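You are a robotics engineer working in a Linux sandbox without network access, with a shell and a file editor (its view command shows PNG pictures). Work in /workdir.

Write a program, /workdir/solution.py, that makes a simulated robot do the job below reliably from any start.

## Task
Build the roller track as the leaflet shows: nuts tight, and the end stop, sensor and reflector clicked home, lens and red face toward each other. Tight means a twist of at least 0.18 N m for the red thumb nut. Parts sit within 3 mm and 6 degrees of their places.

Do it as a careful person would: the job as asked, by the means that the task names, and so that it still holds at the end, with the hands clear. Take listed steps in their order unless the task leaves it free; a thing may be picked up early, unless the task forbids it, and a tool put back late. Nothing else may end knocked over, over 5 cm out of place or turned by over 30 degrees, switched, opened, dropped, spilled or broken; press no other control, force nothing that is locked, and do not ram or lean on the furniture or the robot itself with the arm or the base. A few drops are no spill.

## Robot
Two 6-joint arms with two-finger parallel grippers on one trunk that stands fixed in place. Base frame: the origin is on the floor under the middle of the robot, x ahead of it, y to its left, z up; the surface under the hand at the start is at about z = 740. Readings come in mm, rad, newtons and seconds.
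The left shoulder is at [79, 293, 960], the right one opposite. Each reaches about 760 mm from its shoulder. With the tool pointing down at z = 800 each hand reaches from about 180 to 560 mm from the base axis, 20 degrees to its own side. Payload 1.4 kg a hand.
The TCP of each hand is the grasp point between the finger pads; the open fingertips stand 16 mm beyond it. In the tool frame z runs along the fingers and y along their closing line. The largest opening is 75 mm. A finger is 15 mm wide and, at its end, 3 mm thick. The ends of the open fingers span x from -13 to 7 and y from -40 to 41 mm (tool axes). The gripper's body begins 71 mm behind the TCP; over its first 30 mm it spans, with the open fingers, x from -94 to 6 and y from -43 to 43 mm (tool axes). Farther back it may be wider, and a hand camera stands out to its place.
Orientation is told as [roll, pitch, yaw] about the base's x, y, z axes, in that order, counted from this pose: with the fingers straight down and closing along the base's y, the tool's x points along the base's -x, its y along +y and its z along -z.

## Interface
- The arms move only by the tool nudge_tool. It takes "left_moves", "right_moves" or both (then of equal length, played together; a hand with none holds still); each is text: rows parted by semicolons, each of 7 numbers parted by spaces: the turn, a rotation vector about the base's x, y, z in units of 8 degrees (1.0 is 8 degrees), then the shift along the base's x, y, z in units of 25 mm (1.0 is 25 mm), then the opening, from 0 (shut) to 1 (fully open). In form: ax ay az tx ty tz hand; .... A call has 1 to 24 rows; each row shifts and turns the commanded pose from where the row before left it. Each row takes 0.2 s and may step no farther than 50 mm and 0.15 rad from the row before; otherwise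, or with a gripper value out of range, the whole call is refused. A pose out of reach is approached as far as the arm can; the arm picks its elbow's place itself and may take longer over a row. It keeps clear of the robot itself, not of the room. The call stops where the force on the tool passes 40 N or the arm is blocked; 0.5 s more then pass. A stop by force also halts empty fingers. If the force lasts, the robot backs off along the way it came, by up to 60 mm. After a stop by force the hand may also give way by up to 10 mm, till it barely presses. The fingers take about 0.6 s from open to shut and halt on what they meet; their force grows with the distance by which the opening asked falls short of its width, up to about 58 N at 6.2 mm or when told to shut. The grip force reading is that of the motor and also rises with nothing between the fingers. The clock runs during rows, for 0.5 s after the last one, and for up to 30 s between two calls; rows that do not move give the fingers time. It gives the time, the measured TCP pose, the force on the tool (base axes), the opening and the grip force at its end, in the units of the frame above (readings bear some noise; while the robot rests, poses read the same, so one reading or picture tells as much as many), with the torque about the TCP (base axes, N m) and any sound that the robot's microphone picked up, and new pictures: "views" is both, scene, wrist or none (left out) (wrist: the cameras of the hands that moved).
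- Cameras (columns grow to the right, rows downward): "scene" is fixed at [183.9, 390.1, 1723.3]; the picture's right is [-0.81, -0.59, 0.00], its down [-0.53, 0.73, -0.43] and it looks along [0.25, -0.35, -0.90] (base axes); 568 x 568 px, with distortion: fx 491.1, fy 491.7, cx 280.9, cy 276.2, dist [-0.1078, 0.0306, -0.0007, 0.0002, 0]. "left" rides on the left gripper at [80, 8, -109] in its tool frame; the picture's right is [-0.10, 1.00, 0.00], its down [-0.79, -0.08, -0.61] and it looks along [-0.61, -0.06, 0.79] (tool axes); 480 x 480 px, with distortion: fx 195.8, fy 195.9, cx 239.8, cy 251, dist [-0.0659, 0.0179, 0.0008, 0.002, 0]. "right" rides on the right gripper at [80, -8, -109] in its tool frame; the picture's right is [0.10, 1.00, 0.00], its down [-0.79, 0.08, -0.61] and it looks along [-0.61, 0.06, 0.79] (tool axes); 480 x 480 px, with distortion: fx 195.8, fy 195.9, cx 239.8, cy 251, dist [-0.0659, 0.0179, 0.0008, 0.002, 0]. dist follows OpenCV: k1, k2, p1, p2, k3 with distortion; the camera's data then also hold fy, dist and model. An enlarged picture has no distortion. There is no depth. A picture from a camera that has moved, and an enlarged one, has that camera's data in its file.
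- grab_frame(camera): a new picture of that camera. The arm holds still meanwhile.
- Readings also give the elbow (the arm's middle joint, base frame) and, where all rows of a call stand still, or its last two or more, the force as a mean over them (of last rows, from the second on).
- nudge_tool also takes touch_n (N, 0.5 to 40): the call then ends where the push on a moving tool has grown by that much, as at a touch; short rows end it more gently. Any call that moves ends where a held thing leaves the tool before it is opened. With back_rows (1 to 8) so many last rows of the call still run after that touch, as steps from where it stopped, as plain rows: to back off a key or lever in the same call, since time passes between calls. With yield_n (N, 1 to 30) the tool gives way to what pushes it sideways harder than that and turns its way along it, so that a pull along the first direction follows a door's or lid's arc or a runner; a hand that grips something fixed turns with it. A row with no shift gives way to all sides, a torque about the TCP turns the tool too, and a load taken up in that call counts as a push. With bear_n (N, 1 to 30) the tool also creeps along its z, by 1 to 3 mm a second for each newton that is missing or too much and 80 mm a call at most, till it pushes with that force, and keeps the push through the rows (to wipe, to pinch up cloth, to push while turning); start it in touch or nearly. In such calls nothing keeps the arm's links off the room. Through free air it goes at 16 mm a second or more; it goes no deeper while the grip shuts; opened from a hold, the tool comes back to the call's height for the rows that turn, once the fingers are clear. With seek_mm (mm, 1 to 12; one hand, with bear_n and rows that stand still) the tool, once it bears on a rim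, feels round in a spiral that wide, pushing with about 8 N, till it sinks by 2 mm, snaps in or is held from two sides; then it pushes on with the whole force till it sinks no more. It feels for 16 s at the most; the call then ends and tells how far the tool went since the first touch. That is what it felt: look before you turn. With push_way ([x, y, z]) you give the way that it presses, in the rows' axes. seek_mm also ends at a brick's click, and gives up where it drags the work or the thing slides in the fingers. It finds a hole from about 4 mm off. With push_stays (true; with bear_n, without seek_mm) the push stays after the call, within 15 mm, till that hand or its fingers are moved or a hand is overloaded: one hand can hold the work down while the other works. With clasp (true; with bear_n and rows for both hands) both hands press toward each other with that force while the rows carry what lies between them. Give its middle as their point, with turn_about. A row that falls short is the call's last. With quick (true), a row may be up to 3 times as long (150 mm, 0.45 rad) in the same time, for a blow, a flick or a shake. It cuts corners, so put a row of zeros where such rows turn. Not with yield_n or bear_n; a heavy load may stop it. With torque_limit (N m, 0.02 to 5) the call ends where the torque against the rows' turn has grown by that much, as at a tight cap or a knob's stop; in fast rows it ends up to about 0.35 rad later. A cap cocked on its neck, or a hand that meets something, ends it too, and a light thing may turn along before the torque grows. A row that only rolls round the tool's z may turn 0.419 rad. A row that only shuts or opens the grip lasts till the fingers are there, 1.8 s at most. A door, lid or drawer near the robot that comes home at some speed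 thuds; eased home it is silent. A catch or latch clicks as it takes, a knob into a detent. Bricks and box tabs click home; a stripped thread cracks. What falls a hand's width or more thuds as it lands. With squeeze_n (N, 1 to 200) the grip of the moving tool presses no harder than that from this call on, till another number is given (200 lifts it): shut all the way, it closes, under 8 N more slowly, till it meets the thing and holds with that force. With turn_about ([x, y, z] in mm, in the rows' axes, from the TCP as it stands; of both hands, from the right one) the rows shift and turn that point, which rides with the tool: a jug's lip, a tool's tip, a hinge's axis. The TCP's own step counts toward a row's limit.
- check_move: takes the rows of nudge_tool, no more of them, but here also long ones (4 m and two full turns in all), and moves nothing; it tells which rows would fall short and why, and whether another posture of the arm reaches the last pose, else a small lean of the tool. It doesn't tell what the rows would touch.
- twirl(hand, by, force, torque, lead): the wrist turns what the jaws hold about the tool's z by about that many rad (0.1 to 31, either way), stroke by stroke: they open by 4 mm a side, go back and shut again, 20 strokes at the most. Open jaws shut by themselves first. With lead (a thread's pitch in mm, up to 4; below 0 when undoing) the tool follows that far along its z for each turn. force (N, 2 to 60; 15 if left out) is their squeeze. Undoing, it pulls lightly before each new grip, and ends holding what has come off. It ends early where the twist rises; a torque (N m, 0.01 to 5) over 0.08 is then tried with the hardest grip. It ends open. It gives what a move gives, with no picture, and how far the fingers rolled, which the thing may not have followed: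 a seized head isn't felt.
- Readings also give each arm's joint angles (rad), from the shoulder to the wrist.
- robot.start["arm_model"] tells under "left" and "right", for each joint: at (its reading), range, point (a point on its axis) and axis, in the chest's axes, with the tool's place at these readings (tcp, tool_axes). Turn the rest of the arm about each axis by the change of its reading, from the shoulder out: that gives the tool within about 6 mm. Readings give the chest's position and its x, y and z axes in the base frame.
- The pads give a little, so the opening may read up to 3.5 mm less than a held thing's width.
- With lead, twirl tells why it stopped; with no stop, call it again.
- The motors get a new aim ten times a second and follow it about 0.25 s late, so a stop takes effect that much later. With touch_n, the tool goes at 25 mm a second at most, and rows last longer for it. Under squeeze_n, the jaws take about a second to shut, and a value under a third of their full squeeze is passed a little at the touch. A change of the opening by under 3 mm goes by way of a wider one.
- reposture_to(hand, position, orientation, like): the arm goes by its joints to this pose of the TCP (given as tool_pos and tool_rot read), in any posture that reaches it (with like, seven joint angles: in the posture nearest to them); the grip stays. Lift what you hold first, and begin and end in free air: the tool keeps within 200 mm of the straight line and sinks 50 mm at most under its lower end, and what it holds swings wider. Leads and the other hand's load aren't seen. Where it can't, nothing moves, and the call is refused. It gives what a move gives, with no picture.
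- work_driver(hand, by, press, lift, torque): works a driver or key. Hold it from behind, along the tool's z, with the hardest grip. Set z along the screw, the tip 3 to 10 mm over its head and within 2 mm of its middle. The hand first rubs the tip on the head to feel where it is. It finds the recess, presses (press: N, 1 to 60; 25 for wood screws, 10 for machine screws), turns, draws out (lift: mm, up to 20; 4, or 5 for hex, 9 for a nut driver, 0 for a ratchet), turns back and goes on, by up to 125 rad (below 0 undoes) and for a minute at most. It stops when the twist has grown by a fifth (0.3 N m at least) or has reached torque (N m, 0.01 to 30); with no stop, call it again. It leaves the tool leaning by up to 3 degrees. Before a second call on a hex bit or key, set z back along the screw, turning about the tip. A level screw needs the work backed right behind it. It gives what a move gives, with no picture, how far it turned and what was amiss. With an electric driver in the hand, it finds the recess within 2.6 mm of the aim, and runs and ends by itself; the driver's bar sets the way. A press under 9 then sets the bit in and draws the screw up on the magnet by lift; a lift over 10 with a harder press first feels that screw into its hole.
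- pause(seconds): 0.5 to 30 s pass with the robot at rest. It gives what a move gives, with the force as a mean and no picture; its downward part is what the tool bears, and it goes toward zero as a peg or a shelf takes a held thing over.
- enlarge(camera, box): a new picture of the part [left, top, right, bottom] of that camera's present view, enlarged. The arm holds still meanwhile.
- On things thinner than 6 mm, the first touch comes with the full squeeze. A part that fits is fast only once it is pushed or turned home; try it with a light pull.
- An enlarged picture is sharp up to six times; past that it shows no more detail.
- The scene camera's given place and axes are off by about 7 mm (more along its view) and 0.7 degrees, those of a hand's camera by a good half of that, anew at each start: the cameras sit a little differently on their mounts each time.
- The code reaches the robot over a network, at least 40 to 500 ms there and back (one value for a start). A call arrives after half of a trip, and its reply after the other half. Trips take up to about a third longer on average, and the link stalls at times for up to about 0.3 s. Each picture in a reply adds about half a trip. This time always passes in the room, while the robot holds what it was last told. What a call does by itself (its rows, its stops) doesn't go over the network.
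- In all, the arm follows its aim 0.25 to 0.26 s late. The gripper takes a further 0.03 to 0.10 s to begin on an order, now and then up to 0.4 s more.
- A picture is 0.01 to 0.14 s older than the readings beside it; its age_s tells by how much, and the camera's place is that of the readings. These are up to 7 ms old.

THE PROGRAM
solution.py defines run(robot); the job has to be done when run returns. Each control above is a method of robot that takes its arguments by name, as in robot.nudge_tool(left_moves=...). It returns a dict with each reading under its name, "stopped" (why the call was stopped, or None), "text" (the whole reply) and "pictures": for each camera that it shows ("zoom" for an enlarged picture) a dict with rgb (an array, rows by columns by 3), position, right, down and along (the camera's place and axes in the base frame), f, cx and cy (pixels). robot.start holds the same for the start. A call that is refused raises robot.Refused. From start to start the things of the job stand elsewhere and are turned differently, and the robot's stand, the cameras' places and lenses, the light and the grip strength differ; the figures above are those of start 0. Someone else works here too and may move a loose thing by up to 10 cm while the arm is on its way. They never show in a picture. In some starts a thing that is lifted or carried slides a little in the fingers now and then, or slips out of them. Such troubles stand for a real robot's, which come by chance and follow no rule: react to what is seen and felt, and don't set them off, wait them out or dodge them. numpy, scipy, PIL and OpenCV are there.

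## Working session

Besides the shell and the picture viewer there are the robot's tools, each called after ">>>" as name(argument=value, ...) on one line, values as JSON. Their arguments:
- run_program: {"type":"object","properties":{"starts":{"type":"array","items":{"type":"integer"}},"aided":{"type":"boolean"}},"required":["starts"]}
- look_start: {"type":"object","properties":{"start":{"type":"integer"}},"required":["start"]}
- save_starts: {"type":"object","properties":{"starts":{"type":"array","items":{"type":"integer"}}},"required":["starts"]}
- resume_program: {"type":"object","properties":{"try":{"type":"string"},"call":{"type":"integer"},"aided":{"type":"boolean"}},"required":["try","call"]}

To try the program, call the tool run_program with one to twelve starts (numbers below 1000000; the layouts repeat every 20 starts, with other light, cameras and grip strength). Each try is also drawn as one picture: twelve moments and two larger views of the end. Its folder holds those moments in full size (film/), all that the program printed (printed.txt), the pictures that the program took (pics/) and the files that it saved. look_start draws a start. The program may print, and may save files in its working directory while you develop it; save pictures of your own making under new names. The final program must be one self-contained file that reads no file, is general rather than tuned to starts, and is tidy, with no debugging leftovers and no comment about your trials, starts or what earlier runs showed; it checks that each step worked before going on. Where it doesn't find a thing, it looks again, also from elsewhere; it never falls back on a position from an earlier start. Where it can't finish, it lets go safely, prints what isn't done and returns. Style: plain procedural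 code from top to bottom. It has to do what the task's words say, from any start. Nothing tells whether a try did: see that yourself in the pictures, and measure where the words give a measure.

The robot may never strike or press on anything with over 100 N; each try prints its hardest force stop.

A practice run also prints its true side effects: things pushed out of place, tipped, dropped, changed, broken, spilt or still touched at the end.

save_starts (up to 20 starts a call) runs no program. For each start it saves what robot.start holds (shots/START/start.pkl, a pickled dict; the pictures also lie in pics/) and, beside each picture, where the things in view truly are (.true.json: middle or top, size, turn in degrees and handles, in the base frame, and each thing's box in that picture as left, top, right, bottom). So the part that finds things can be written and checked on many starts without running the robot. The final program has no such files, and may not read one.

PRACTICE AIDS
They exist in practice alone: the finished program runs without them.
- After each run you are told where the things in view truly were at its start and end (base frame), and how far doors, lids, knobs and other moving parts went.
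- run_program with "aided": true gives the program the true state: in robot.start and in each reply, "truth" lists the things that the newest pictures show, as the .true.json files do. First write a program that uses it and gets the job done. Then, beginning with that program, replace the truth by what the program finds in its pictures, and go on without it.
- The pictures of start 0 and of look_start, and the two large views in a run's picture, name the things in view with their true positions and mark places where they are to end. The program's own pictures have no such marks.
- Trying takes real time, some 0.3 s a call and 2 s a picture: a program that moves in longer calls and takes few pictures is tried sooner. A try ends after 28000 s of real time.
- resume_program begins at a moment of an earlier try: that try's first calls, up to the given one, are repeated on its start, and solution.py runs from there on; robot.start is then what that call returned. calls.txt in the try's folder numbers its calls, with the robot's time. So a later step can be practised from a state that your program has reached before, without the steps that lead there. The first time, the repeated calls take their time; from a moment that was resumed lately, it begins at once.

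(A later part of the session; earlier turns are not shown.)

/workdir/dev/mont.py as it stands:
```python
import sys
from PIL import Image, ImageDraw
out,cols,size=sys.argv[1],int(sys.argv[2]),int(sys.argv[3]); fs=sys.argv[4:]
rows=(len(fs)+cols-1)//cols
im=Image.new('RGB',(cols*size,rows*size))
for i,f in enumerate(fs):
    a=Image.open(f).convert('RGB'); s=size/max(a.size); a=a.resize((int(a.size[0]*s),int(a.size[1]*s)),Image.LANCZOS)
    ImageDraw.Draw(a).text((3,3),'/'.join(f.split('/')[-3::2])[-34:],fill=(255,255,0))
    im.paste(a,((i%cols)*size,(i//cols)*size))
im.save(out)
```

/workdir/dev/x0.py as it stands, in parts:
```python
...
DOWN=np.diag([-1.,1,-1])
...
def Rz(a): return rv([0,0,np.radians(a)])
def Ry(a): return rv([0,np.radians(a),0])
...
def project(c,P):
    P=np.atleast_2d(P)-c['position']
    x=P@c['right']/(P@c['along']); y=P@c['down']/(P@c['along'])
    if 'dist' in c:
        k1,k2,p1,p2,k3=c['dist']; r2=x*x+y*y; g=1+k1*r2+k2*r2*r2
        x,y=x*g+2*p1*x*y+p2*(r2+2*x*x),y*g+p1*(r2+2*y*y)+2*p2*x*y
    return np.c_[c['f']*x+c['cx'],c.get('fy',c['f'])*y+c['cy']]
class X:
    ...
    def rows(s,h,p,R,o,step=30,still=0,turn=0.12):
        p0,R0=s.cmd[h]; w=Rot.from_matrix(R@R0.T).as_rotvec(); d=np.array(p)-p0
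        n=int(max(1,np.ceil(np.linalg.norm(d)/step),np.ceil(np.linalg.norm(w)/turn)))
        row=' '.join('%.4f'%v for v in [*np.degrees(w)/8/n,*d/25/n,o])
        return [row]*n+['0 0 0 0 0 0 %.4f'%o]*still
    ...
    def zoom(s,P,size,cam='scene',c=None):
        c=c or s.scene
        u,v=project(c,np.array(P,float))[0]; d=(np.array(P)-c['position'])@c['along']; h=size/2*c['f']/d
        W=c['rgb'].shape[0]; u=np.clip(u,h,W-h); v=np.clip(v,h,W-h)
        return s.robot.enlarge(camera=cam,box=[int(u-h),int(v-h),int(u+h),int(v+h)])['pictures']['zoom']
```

>>> run_program(starts=[3,0,7])

```text
start 3: the program ran to its end; ended at 188 s after 93 calls; force stops 0; side effects: none; picture: runs/007_start3/film.png
truly, at the start (base frame, mm): notched rail middle [620.0, 411.0, 757.0], turned -80.0 degrees; guide strip middle [614.0, -284.0, 746.0], turned -85.0 degrees; notched rail middle [732.0, 413.0, 757.0], turned -91.0 degrees; guide strip middle [689.0, -302.0, 746.0], turned -84.0 degrees; steel roller middle [470.0, 443.0, 760.0], turned -101.0 degrees; steel roller middle [483.0, 514.0, 760.0], turned -101.0 degrees; steel roller middle [444.0, 302.0, 760.0], turned -101.0 degrees; steel roller middle [463.0, 408.0, 760.0], turned -101.0 degrees; orange roller middle [450.0, 337.0, 760.0], turned -101.0 degrees; steel roller middle [457.0, 373.0, 760.0], turned -101.0 degrees; orange roller middle [477.0, 478.0, 760.0], turned -101.0 degrees; red thumb nut middle [405.0, -258.0, 747.0], turned 15.0 degrees; red thumb nut middle [417.0, -99.0, 747.0], turned -89.0 degrees; red thumb nut middle [549.0, -430.0, 747.0], turned 40.0 degrees; red thumb nut middle [543.0, -221.0, 747.0], turned -170.0 degrees; end stop middle [475.0, -305.0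, 776.0], turned -90.0 degrees
truly, at the end (base frame, mm): notched rail middle [620.0, 411.0, 757.0], turned -80.0 degrees; guide strip middle [614.0, -284.0, 746.0], turned -85.0 degrees; notched rail middle [732.0, 413.0, 757.0], turned -91.0 degrees; guide strip middle [689.0, -302.0, 746.0], turned -84.0 degrees; steel roller middle [470.0, 443.0, 760.0], turned -101.0 degrees; steel roller middle [483.0, 514.0, 760.0], turned -101.0 degrees; steel roller middle [444.0, 302.0, 760.0], turned -101.0 degrees; steel roller middle [463.0, 408.0, 760.0], turned -101.0 degrees; orange roller middle [450.0, 337.0, 760.0], turned -101.0 degrees; steel roller middle [457.0, 373.0, 760.0], turned -101.0 degrees; orange roller middle [477.0, 478.0, 760.0], turned -101.0 degrees; red thumb nut middle [549.0, -430.0, 747.0], turned 40.0 degrees; yellow sensor middle [771.0, -244.0, 779.0], turned -18.0 degrees; parts holder middle [475.0, -240.0, 747.0], turned -90.0 degrees; roller cradle middle [464.0, 408.0, 752.0], turned -101.0 degrees; track base middle [585.0, 70.0, 775.0], turned -90.0 degrees
skip [505, -10, 757] (20, 0, 0)
skip [505, -10, 757] (20, 0, -70)
skip [771, -244, 779] (-30, 35, 0)

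start 0: the program ran to its end; ended at 135 s after 58 calls; force stops 0; side effects: none; picture: runs/007_start0/film.png
truly, at the start (base frame, mm): notched rail middle [576.0, 264.0, 757.0], turned 90.0 degrees; guide strip middle [585.0, -435.0, 746.0], turned -91.0 degrees; notched rail middle [690.0, 228.0, 757.0], turned -92.0 degrees; guide strip middle [633.0, -439.0, 746.0], turned -85.0 degrees; steel roller middle [447.0, 334.0, 760.0], turned -87.0 degrees; steel roller middle [443.0, 406.0, 760.0], turned -87.0 degrees; steel roller middle [453.0, 191.0, 760.0], turned -87.0 degrees; steel roller middle [448.0, 298.0, 760.0], turned -87.0 degrees; orange roller middle [451.0, 227.0, 760.0], turned -87.0 degrees; steel roller middle [450.0, 263.0, 760.0], turned -87.0 degrees; orange roller middle [445.0, 370.0, 760.0], turned -87.0 degrees; red thumb nut middle [714.0, -304.0, 747.0], turned -17.0 degrees; red thumb nut middle [729.0, -128.0, 747.0], turned 149.0 degrees; red thumb nut middle [324.0, -303.0, 747.0], turned 20.0 degrees; red thumb nut middle [429.0, -575.0, 747.0], turned -2.0 degrees; end stop middle [428.0, -454.0, 776.0], turned -89.0 degrees
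truly, at the end (base frame, mm): notched rail middle [576.0, 264.0, 757.0], turned 90.0 degrees; guide strip middle [585.0, -435.0, 746.0], turned -91.0 degrees; notched rail middle [690.0, 228.0, 757.0], turned -92.0 degrees; guide strip middle [633.0, -439.0, 746.0], turned -85.0 degrees; steel roller middle [453.0, 191.0, 760.0], turned -87.0 degrees; steel roller middle [448.0, 298.0, 760.0], turned -87.0 degrees; orange roller middle [451.0, 227.0, 760.0], turned -87.0 degrees; steel roller middle [450.0, 263.0, 760.0], turned -87.0 degrees; red thumb nut middle [714.0, -304.0, 747.0], turned -17.0 degrees; red thumb nut middle [729.0, -128.0, 747.0], turned 149.0 degrees; red thumb nut middle [324.0, -303.0, 747.0], turned 20.0 degrees; red thumb nut middle [429.0, -575.0, 747.0], turned -2.0 degrees; end stop middle [428.0, -454.0, 776.0], turned -89.0 degrees; yellow sensor middle [509.0, -354.0, 779.0], turned -158.0 degrees; red reflector middle [425.0, -319.0, 786.0], turned -89.0 degrees; parts holder middle [427.0, -389.0, 747.0], turned -89.0 degrees

start 7: the program ran to its end; ended at 119 s after 58 calls; force stops 0; side effects: none; picture: runs/007_start7/film.png
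truly, at the start (base frame, mm): notched rail middle [500.0, 407.0, 757.0], turned 8.0 degrees; guide strip middle [648.0, -468.0, 746.0], turned -93.0 degrees; notched rail middle [810.0, 236.0, 757.0], turned -92.0 degrees; guide strip middle [693.0, -475.0, 746.0], turned -91.0 degrees; steel roller middle [504.0, 231.0, 760.0], turned -88.0 degrees; steel roller middle [501.0, 303.0, 760.0], turned -88.0 degrees; steel roller middle [509.0, 88.0, 760.0], turned -88.0 degrees; steel roller middle [505.0, 195.0, 760.0], turned -88.0 degrees; orange roller middle [508.0, 123.0, 760.0], turned -88.0 degrees; steel roller middle [506.0, 160.0, 760.0], turned -88.0 degrees; orange roller middle [502.0, 267.0, 760.0], turned -88.0 degrees; red thumb nut middle [783.0, -470.0, 747.0], turned 27.0 degrees; red thumb nut middle [459.0, -390.0, 747.0], turned 68.0 degrees; red thumb nut middle [378.0, -319.0, 747.0], turned -141.0 degrees; red thumb nut middle [757.0, -418.0, 747.0], turned -14.0 degrees; end stop middle [531.0, -528.0, 776.0], turned -103.0 degrees
truly, at the end (base frame, mm): notched rail middle [500.0, 407.0, 757.0], turned 8.0 degrees; guide strip middle [648.0, -468.0, 746.0], turned -93.0 degrees; notched rail middle [810.0, 236.0, 757.0], turned -92.0 degrees; guide strip middle [693.0, -475.0, 746.0], turned -91.0 degrees; steel roller middle [504.0, 231.0, 760.0], turned -88.0 degrees; steel roller middle [501.0, 303.0, 760.0], turned -88.0 degrees; steel roller middle [509.0, 88.0, 760.0], turned -88.0 degrees; steel roller middle [505.0, 195.0, 760.0], turned -88.0 degrees; orange roller middle [508.0, 123.0, 760.0], turned -88.0 degrees; steel roller middle [506.0, 160.0, 760.0], turned -88.0 degrees; orange roller middle [502.0, 267.0,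 760.0], turned -88.0 degrees; red thumb nut middle [783.0, -470.0, 747.0], turned 27.0 degrees; red thumb nut middle [459.0, -390.0, 747.0], turned 68.0 degrees; red thumb nut middle [378.0, -319.0, 747.0], turned -141.0 degrees; red thumb nut middle [757.0, -418.0, 747.0], turned -14.0 degrees; yellow sensor middle [385.0, -166.0, 779.0], turned -63.0 degrees
```

```bash
cd /workdir; ls runs/007_start3/pics/*zoom.png | wc -l; python3 dev/mont.py tmp/a.png 4 480 $(ls runs/007_start3/pics/*zoom.png | head -12);  python3 dev/mont.py tmp/b.png 4 480 $(ls runs/007_start3/pics/*zoom.png | tail -n +13)
```

```text
17
```

View /workdir/tmp/a.png

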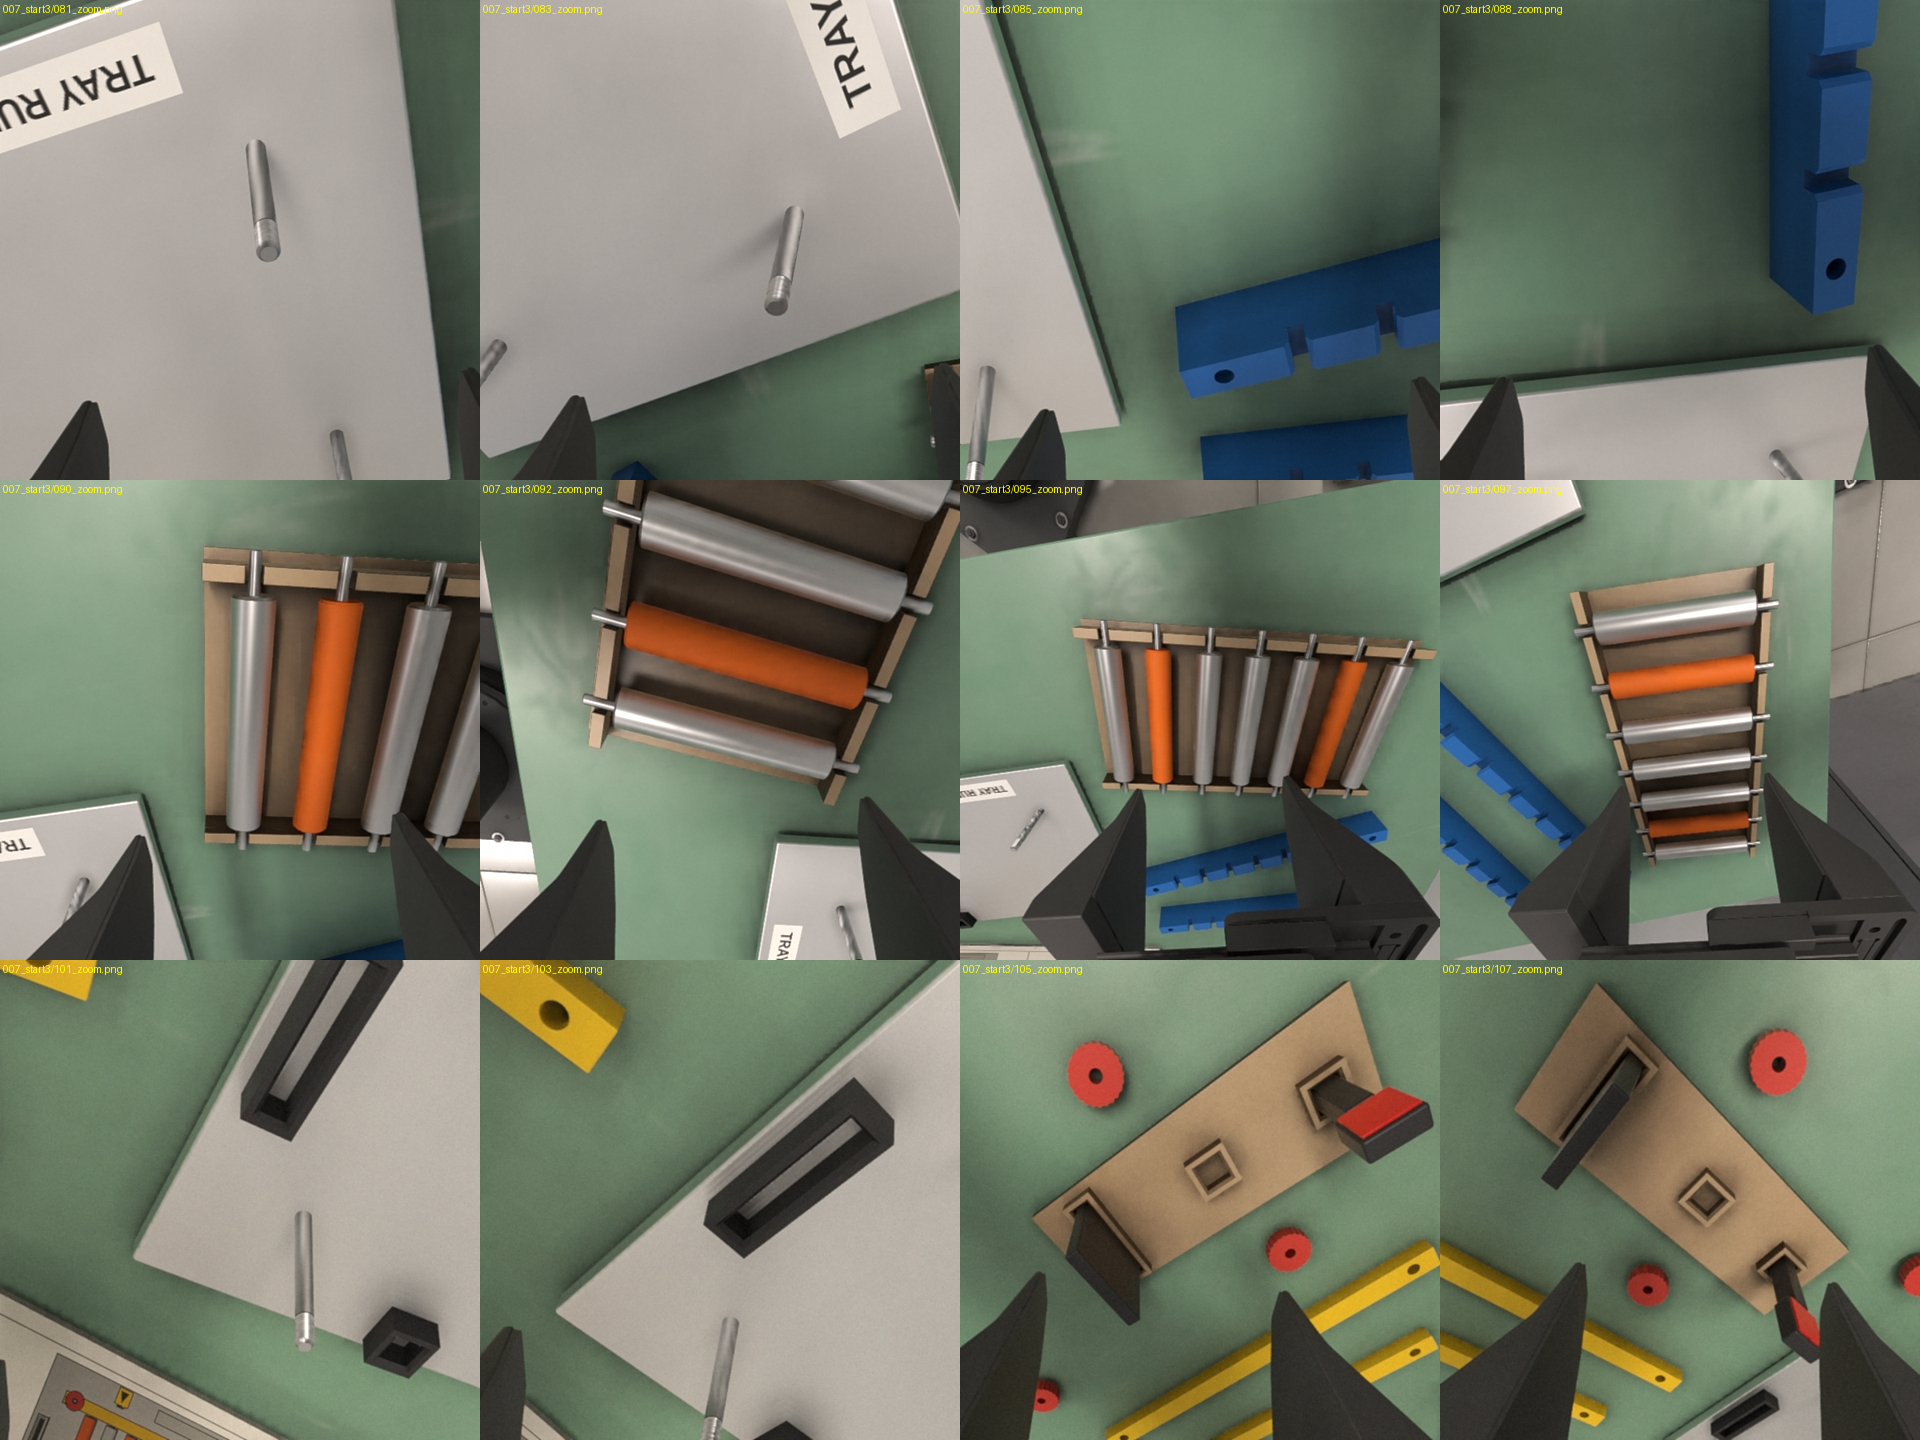

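View /workdir/tmp/b.png

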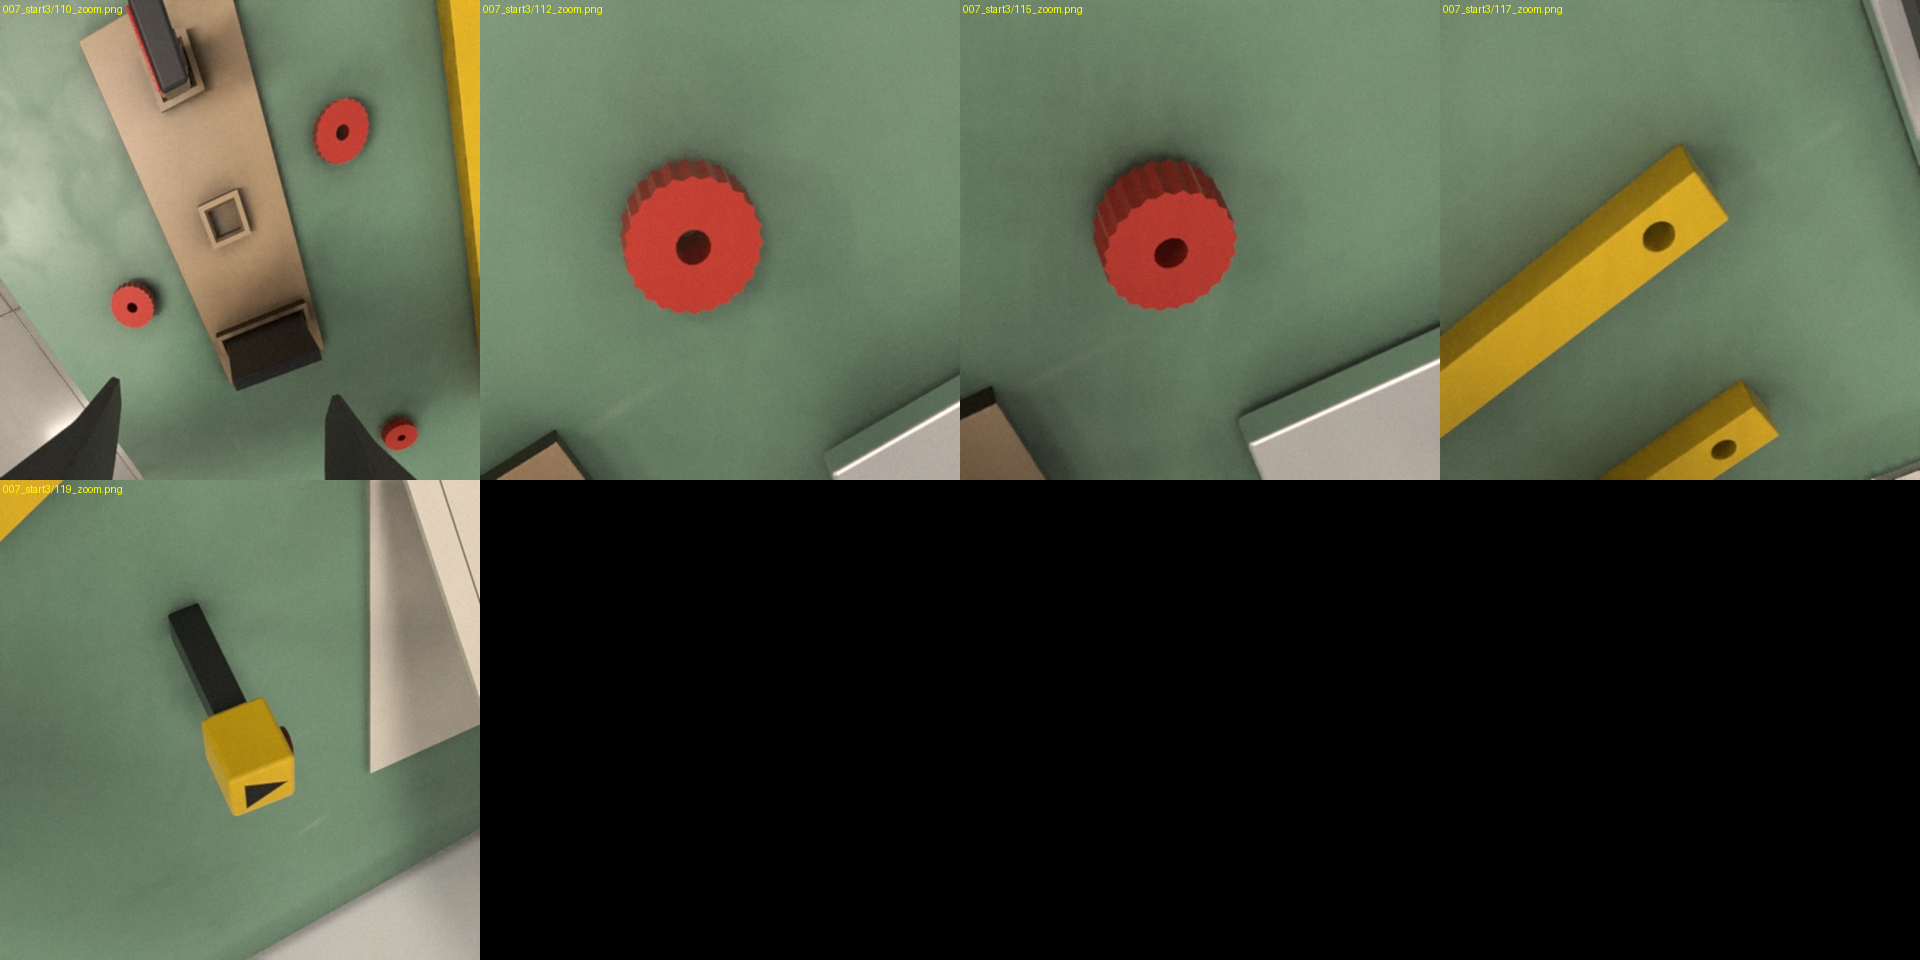

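```bash
cd /workdir; cat > dev/e6.py <<'E'
def both(x,pl,Rl,pr,Rr,o=1,step=40,still=1,**k):
    a=x.rows('left',pl,Rl,o,step,0,0.14); b=x.rows('right',pr,Rr,o,step,0,0.14)
    z='0 0 0 0 0 0 %.3f'%o; n=max(len(a),len(b))+still
    a+=[z]*(n-len(a)); b+=[z]*(n-len(b))
    for i in range(0,n,24):
        r=x.robot.nudge_tool(left_moves=';'.join(a[i:i+24]),right_moves=';'.join(b[i:i+24]),**(k if i+24>=n else {}))
    x.cmd={'left':(np.array(pl,float),Rl),'right':(np.array(pr,float),Rr)}; x.r=r
    print(r['left_tool_pos'],r['right_tool_pos'],r['left_wrist_force'],r['right_wrist_force'],r['left_gripper_width'],r['right_gripper_width'],r['stopped'] or '')
    return r
def run(robot):
    x=X(robot); seen={}
    for P,s in (([597,59,760],250),([475,-240,770],200),([790,-250,779],100),([464,408,750],150)):
        u,v=project(x.scene,np.array(P,float))[0]; h=s/4
        r=robot.enlarge(camera='scene',box=[int(u-h),int(v-h),int(u+h),int(v+h)])
        for t in r['truth']: seen[t['name']]=t
    for t in seen.values(): print(t)
    Rl=Rz(0)@Ry(-15)@DOWN; Rr=Rz(0)@Ry(-20)@DOWN
    both(x,[500,250,900],Rl,[500,-100,900],Rr)
    both(x,[522,195,850],Rl,[522,-58,850],Rr,.6)
    both(x,[522,195,775],Rl,[522,-58,775],Rr,.6,10)
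    both(x,[522,195,775],Rl,[522,-58,775],Rr,0,10,3)
    x.zoom([560,60,790],450)
    for X0 in (490,460,430,400,370): both(x,[X0,195,780],Rl,[X0,-58,780],Rr,0,8)
    x.zoom([560,60,790],450)
    both(x,[395,195,780],Rl,[395,-58,780],Rr,0,8)
    both(x,[395,195,780],Rl,[395,-58,780],Rr,.6,8,3)
    both(x,[395,195,900],Rl,[395,-58,900],Rr,.6,20)
    u,v=project(x.scene,np.array([480,60,750.]))[0]; h=60
    print([t for t in robot.enlarge(camera='scene',box=[int(u-h),int(v-h),int(u+h),int(v+h)])['truth'] if 'base' in t['name']])
E
cat dev/x0.py dev/x1.py dev/e6.py > solution.py
```

```text
(no output)
```

>>> run_program(starts=[3], aided=true)

```text
start 3: the program ran to its end; ended at 26 s after 19 calls; force stops 0; side effects: none; picture: runs/008_start3/film.png
truly, at the start (base frame, mm): notched rail middle [620.0, 411.0, 757.0], turned -80.0 degrees; guide strip middle [614.0, -284.0, 746.0], turned -85.0 degrees; notched rail middle [732.0, 413.0, 757.0], turned -91.0 degrees; guide strip middle [689.0, -302.0, 746.0], turned -84.0 degrees; steel roller middle [470.0, 443.0, 760.0], turned -101.0 degrees; steel roller middle [483.0, 514.0, 760.0], turned -101.0 degrees; steel roller middle [444.0, 302.0, 760.0], turned -101.0 degrees; steel roller middle [463.0, 408.0, 760.0], turned -101.0 degrees; orange roller middle [450.0, 337.0, 760.0], turned -101.0 degrees; steel roller middle [457.0, 373.0, 760.0], turned -101.0 degrees; orange roller middle [477.0, 478.0, 760.0], turned -101.0 degrees; red thumb nut middle [405.0, -258.0, 747.0], turned 15.0 degrees; red thumb nut middle [417.0, -99.0, 747.0], turned -89.0 degrees; red thumb nut middle [549.0, -430.0, 747.0], turned 40.0 degrees; red thumb nut middle [543.0, -221.0, 747.0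], turned -170.0 degrees; end stop middle [475.0, -305.0, 776.0], turned -90.0 degrees
truly, at the end (base frame, mm): notched rail middle [620.0, 411.0, 757.0], turned -80.0 degrees; guide strip middle [614.0, -284.0, 746.0], turned -85.0 degrees; notched rail middle [732.0, 413.0, 757.0], turned -91.0 degrees; guide strip middle [689.0, -302.0, 746.0], turned -84.0 degrees; steel roller middle [470.0, 443.0, 760.0], turned -101.0 degrees; steel roller middle [483.0, 514.0, 760.0], turned -101.0 degrees; steel roller middle [444.0, 302.0, 760.0], turned -101.0 degrees; steel roller middle [463.0, 408.0, 760.0], turned -101.0 degrees; orange roller middle [450.0, 337.0, 760.0], turned -101.0 degrees; steel roller middle [457.0, 373.0, 760.0], turned -101.0 degrees; orange roller middle [477.0, 478.0, 760.0], turned -101.0 degrees; red thumb nut middle [405.0, -258.0, 747.0], turned 15.0 degrees; red thumb nut middle [348.0, -101.0, 747.0], turned -73.0 degrees; red thumb nut middle [549.0, -430.0, 747.0], turned 40.0 degrees; red thumb nut middle [543.0, -221.0, 747.0], turned -170.0 degrees; end stop middle [475.0, -305.0, 776.0], turned -90.0 degrees
{'name': 'notched rail', 'centre': [732.0, 413.0, 757.0], 'size': [280.0, 16.0, 34.0], 'yaw': -91.0, 'tilt': 0, 'foot_top_z': [740.0, 774.0]}
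{'name': 'guide strip', 'centre': [689.0, -302.0, 746.0], 'size': [280.0, 16.0, 12.0], 'yaw': -84.0, 'tilt': 0, 'foot_top_z': [740.0, 752.0]}
{'name': 'steel roller', 'centre': [457.0, 373.0, 760.0], 'size': [18.0, 18.0, 134.0], 'yaw': -101.0, 'tilt': 90, 'foot_top_z': [750.0, 771.0]}
{'name': 'orange roller', 'centre': [477.0, 478.0, 760.0], 'size': [18.0, 18.0, 134.0], 'yaw': -101.0, 'tilt': 90, 'foot_top_z': [750.0, 771.0]}
{'name': 'red thumb nut', 'centre': [543.0, -221.0, 747.0], 'size': [26.0, 26.0, 15.0], 'yaw': -170.0, 'tilt': 0, 'foot_top_z': [740.0, 755.0]}
{'name': 'end stop', 'centre': [475.0, -305.0, 776.0], 'size': [8.0, 50.0, 60.0], 'yaw': -90.0, 'tilt': 0, 'foot_top_z': [746.0, 806.0]}
[496.1, 250.2, 901.9] [496.6, -100.1, 902.5] [-6.4, 1.3, -0.4] [-6.7, -3.7, -1.5] 75.0 75.0 
[516.9, 195.6, 853.2] [518.0, -60.6, 853.6] [-6.2, 1.3, -0.9] [-6.4, -3.8, 0.0] 45.0 45.0 
[525.8, 194.2, 782.9] [524.5, -56.8, 783.2] [0.3, 0.7, 1.7] [1.1, 0.3, 0.8] 45.0 45.0 
[525.8, 194.6, 783.0] [524.4, -57.5, 781.4] [0.2, 1.0, 3.0] [-0.8, -0.3, 1.1] 5.8 5.8 
[520.2, 193.6, 783.7] [519.3, -56.2, 781.0] [12.3, -0.8, -4.9] [10.1, 5.8, -1.3] 5.6 5.8 
[494.1, 190.2, 783.3] [497.7, -59.9, 780.3] [7.6, -0.7, -2.3] [9.8, 2.9, -3.9] 5.6 5.8 
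[463.0, 189.3, 783.2] [466.5, -60.9, 780.6] [7.9, -1.7, -3.0] [9.5, 2.5, -3.8] 5.6 5.8 
[434.0, 188.7, 783.0] [437.0, -61.8, 780.8] [7.1, -0.2, -2.3] [10.3, 2.5, -5.5] 5.6 5.8 
[401.1, 187.9, 783.0] [406.4, -62.3, 780.9] [7.8, -0.9, -3.9] [9.9, 1.8, -3.7] 5.6 5.6 
[401.5, 189.7, 783.0] [405.2, -62.1, 781.2] [-3.8, 1.2, -0.4] [-2.8, -3.4, -1.3] 5.8 5.8 
[395.2, 192.4, 781.0] [398.7, -60.0, 781.1] [-3.1, 0.8, 0.3] [-0.5, -0.7, 0.3] 44.8 44.8 
[392.2, 194.4, 893.3] [395.3, -63.1, 891.0] [-1.3, -0.1, -2.9] [-0.3, -1.0, -2.7] 44.8 44.8 
[]
```

```bash
cd /workdir; d=$(ls -d runs/* | tail -1); grep -E "base|holder|cradle|sensor|refl|leaf" $d/printed.txt | head -8
```

```text
(no output)
```

```bash
cd /workdir
cd dev; python3 - <<'E'
from xx import *
import json
def chroma(px):
    l=np.log(px.astype(float)+4); return np.c_[l[:,1]-(l[:,0]+l[:,2])/2,(l[:,0]-l[:,2]),l.mean(1)]
for s in (3,0,7):
    L=pickle.load(open(f'../runs/007_start{s}/log.pkl','rb'))
    for cam in ('left','right','zoom'):
        o=[]
        for r in L:
            if cam in r['pictures']:
                c=chroma(r['pictures'][cam]['rgb'].reshape(-1,3)); g=(c[:,0]>0.13)&(c[:,0]<0.45)&(abs(c[:,1])<0.35)&(c[:,2]>4)
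                o.append(np.median(c[g],0))
        if o: o=np.array(o); print(s,cam,o.mean(0).round(3).tolist(),o.std(0).round(3).tolist())
print()
for s in range(20):
    d=pickle.load(open(f'../shots/{s}/start.pkl','rb')); out=''
    for cam in ('scene','left','right'):
        im=d['pictures'][cam]['rgb']; c=chroma(im.reshape(-1,3)); g=(c[:,0]>0.13)&(c[:,0]<0.45)&(abs(c[:,1])<0.45)&(c[:,2]>4)
        out+=' %s %s'%(cam,np.median(c[g],0))
        if cam!='scene': out+=' hand %s'%chroma(im[420:470,200:260].reshape(-1,3).mean(0)[None])[0]
    if s<12: print(s,out)
E
```

```text
3 left [0.181, 0.01, 4.854] [0.004, 0.005, 0.058]
3 right [0.192, 0.043, 4.87] [0.006, 0.005, 0.051]
3 zoom [0.19, 0.024, 4.687] [0.009, 0.025, 0.135]
0 left [0.204, -0.081, 4.531] [0.006, 0.004, 0.067]
0 right [0.227, 0.038, 4.738] [0.007, 0.005, 0.06]
7 left [0.182, -0.038, 4.782] [0.006, 0.006, 0.065]
7 right [0.181, -0.044, 4.881] [0.003, 0.004, 0.04]

0  scene [ 0.21 -0.01  4.65] left [ 0.21 -0.09  4.51] hand [0.01 0.01 3.8 ] right [0.23 0.03 4.78] hand [0.04 0.13 3.96]
1  scene [ 0.18 -0.14  4.71] left [ 0.19 -0.16  4.66] hand [-0.02 -0.07  4.11] right [ 0.17 -0.16  4.7 ] hand [-0.03 -0.09  3.88]
2  scene [ 0.2  -0.04  4.67] left [ 0.22 -0.02  4.69] hand [0.02 0.07 4.08] right [ 0.23 -0.08  4.55] hand [0.03 0.   3.6 ]
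3  scene [0.2  0.   4.85] left [0.19 0.   4.88] hand [-0.01  0.09  4.09] right [0.19 0.04 4.85] hand [0.   0.13 3.82]
4  scene [ 0.2  -0.12  4.64] left [ 0.2  -0.12  4.8 ] hand [ 0.01 -0.04  4.18] right [ 0.23 -0.17  4.61] hand [ 0.03 -0.1   3.83]
5  scene [ 0.18 -0.05  4.53] left [0.19 0.   4.7 ] hand [0.   0.09 4.16] right [0.19 0.01 4.54] hand [-0.01  0.1   3.75]
6  scene [ 0.17 -0.13  4.64] left [ 0.17 -0.13  4.61] hand [-0.03 -0.04  3.91] right [ 0.18 -0.14  4.65] hand [-0.02 -0.05  3.81]
7  scene [ 0.19 -0.05  4.87] left [ 0.19 -0.05  4.81] hand [-0.    0.03  4.05] right [ 0.19 -0.05  4.83] hand [-0.01  0.03  4.01]
8  scene [ 0.2  -0.14  4.73] left [ 0.2  -0.14  4.87] hand [ 0.01 -0.05  4.31] right [ 0.2  -0.13  4.79] hand [ 0.   -0.05  3.84]
9  scene [ 0.21 -0.13  4.75] left [ 0.2  -0.07  4.73] hand [0.01 0.02 4.06] right [ 0.21 -0.07  4.66] hand [0.01 0.02 3.93]
10  scene [ 0.19 -0.12  4.84] left [ 0.19 -0.09  4.72] hand [-0.01 -0.01  4.1 ] right [ 0.19 -0.07  4.8 ] hand [-0.01  0.01  3.99]
11  scene [ 0.2  -0.09  4.7 ] left [ 0.2  -0.12  4.78] hand [-0.   -0.03  4.04] right [ 0.21 -0.06  4.59] hand [0.01 0.03 3.74]
```

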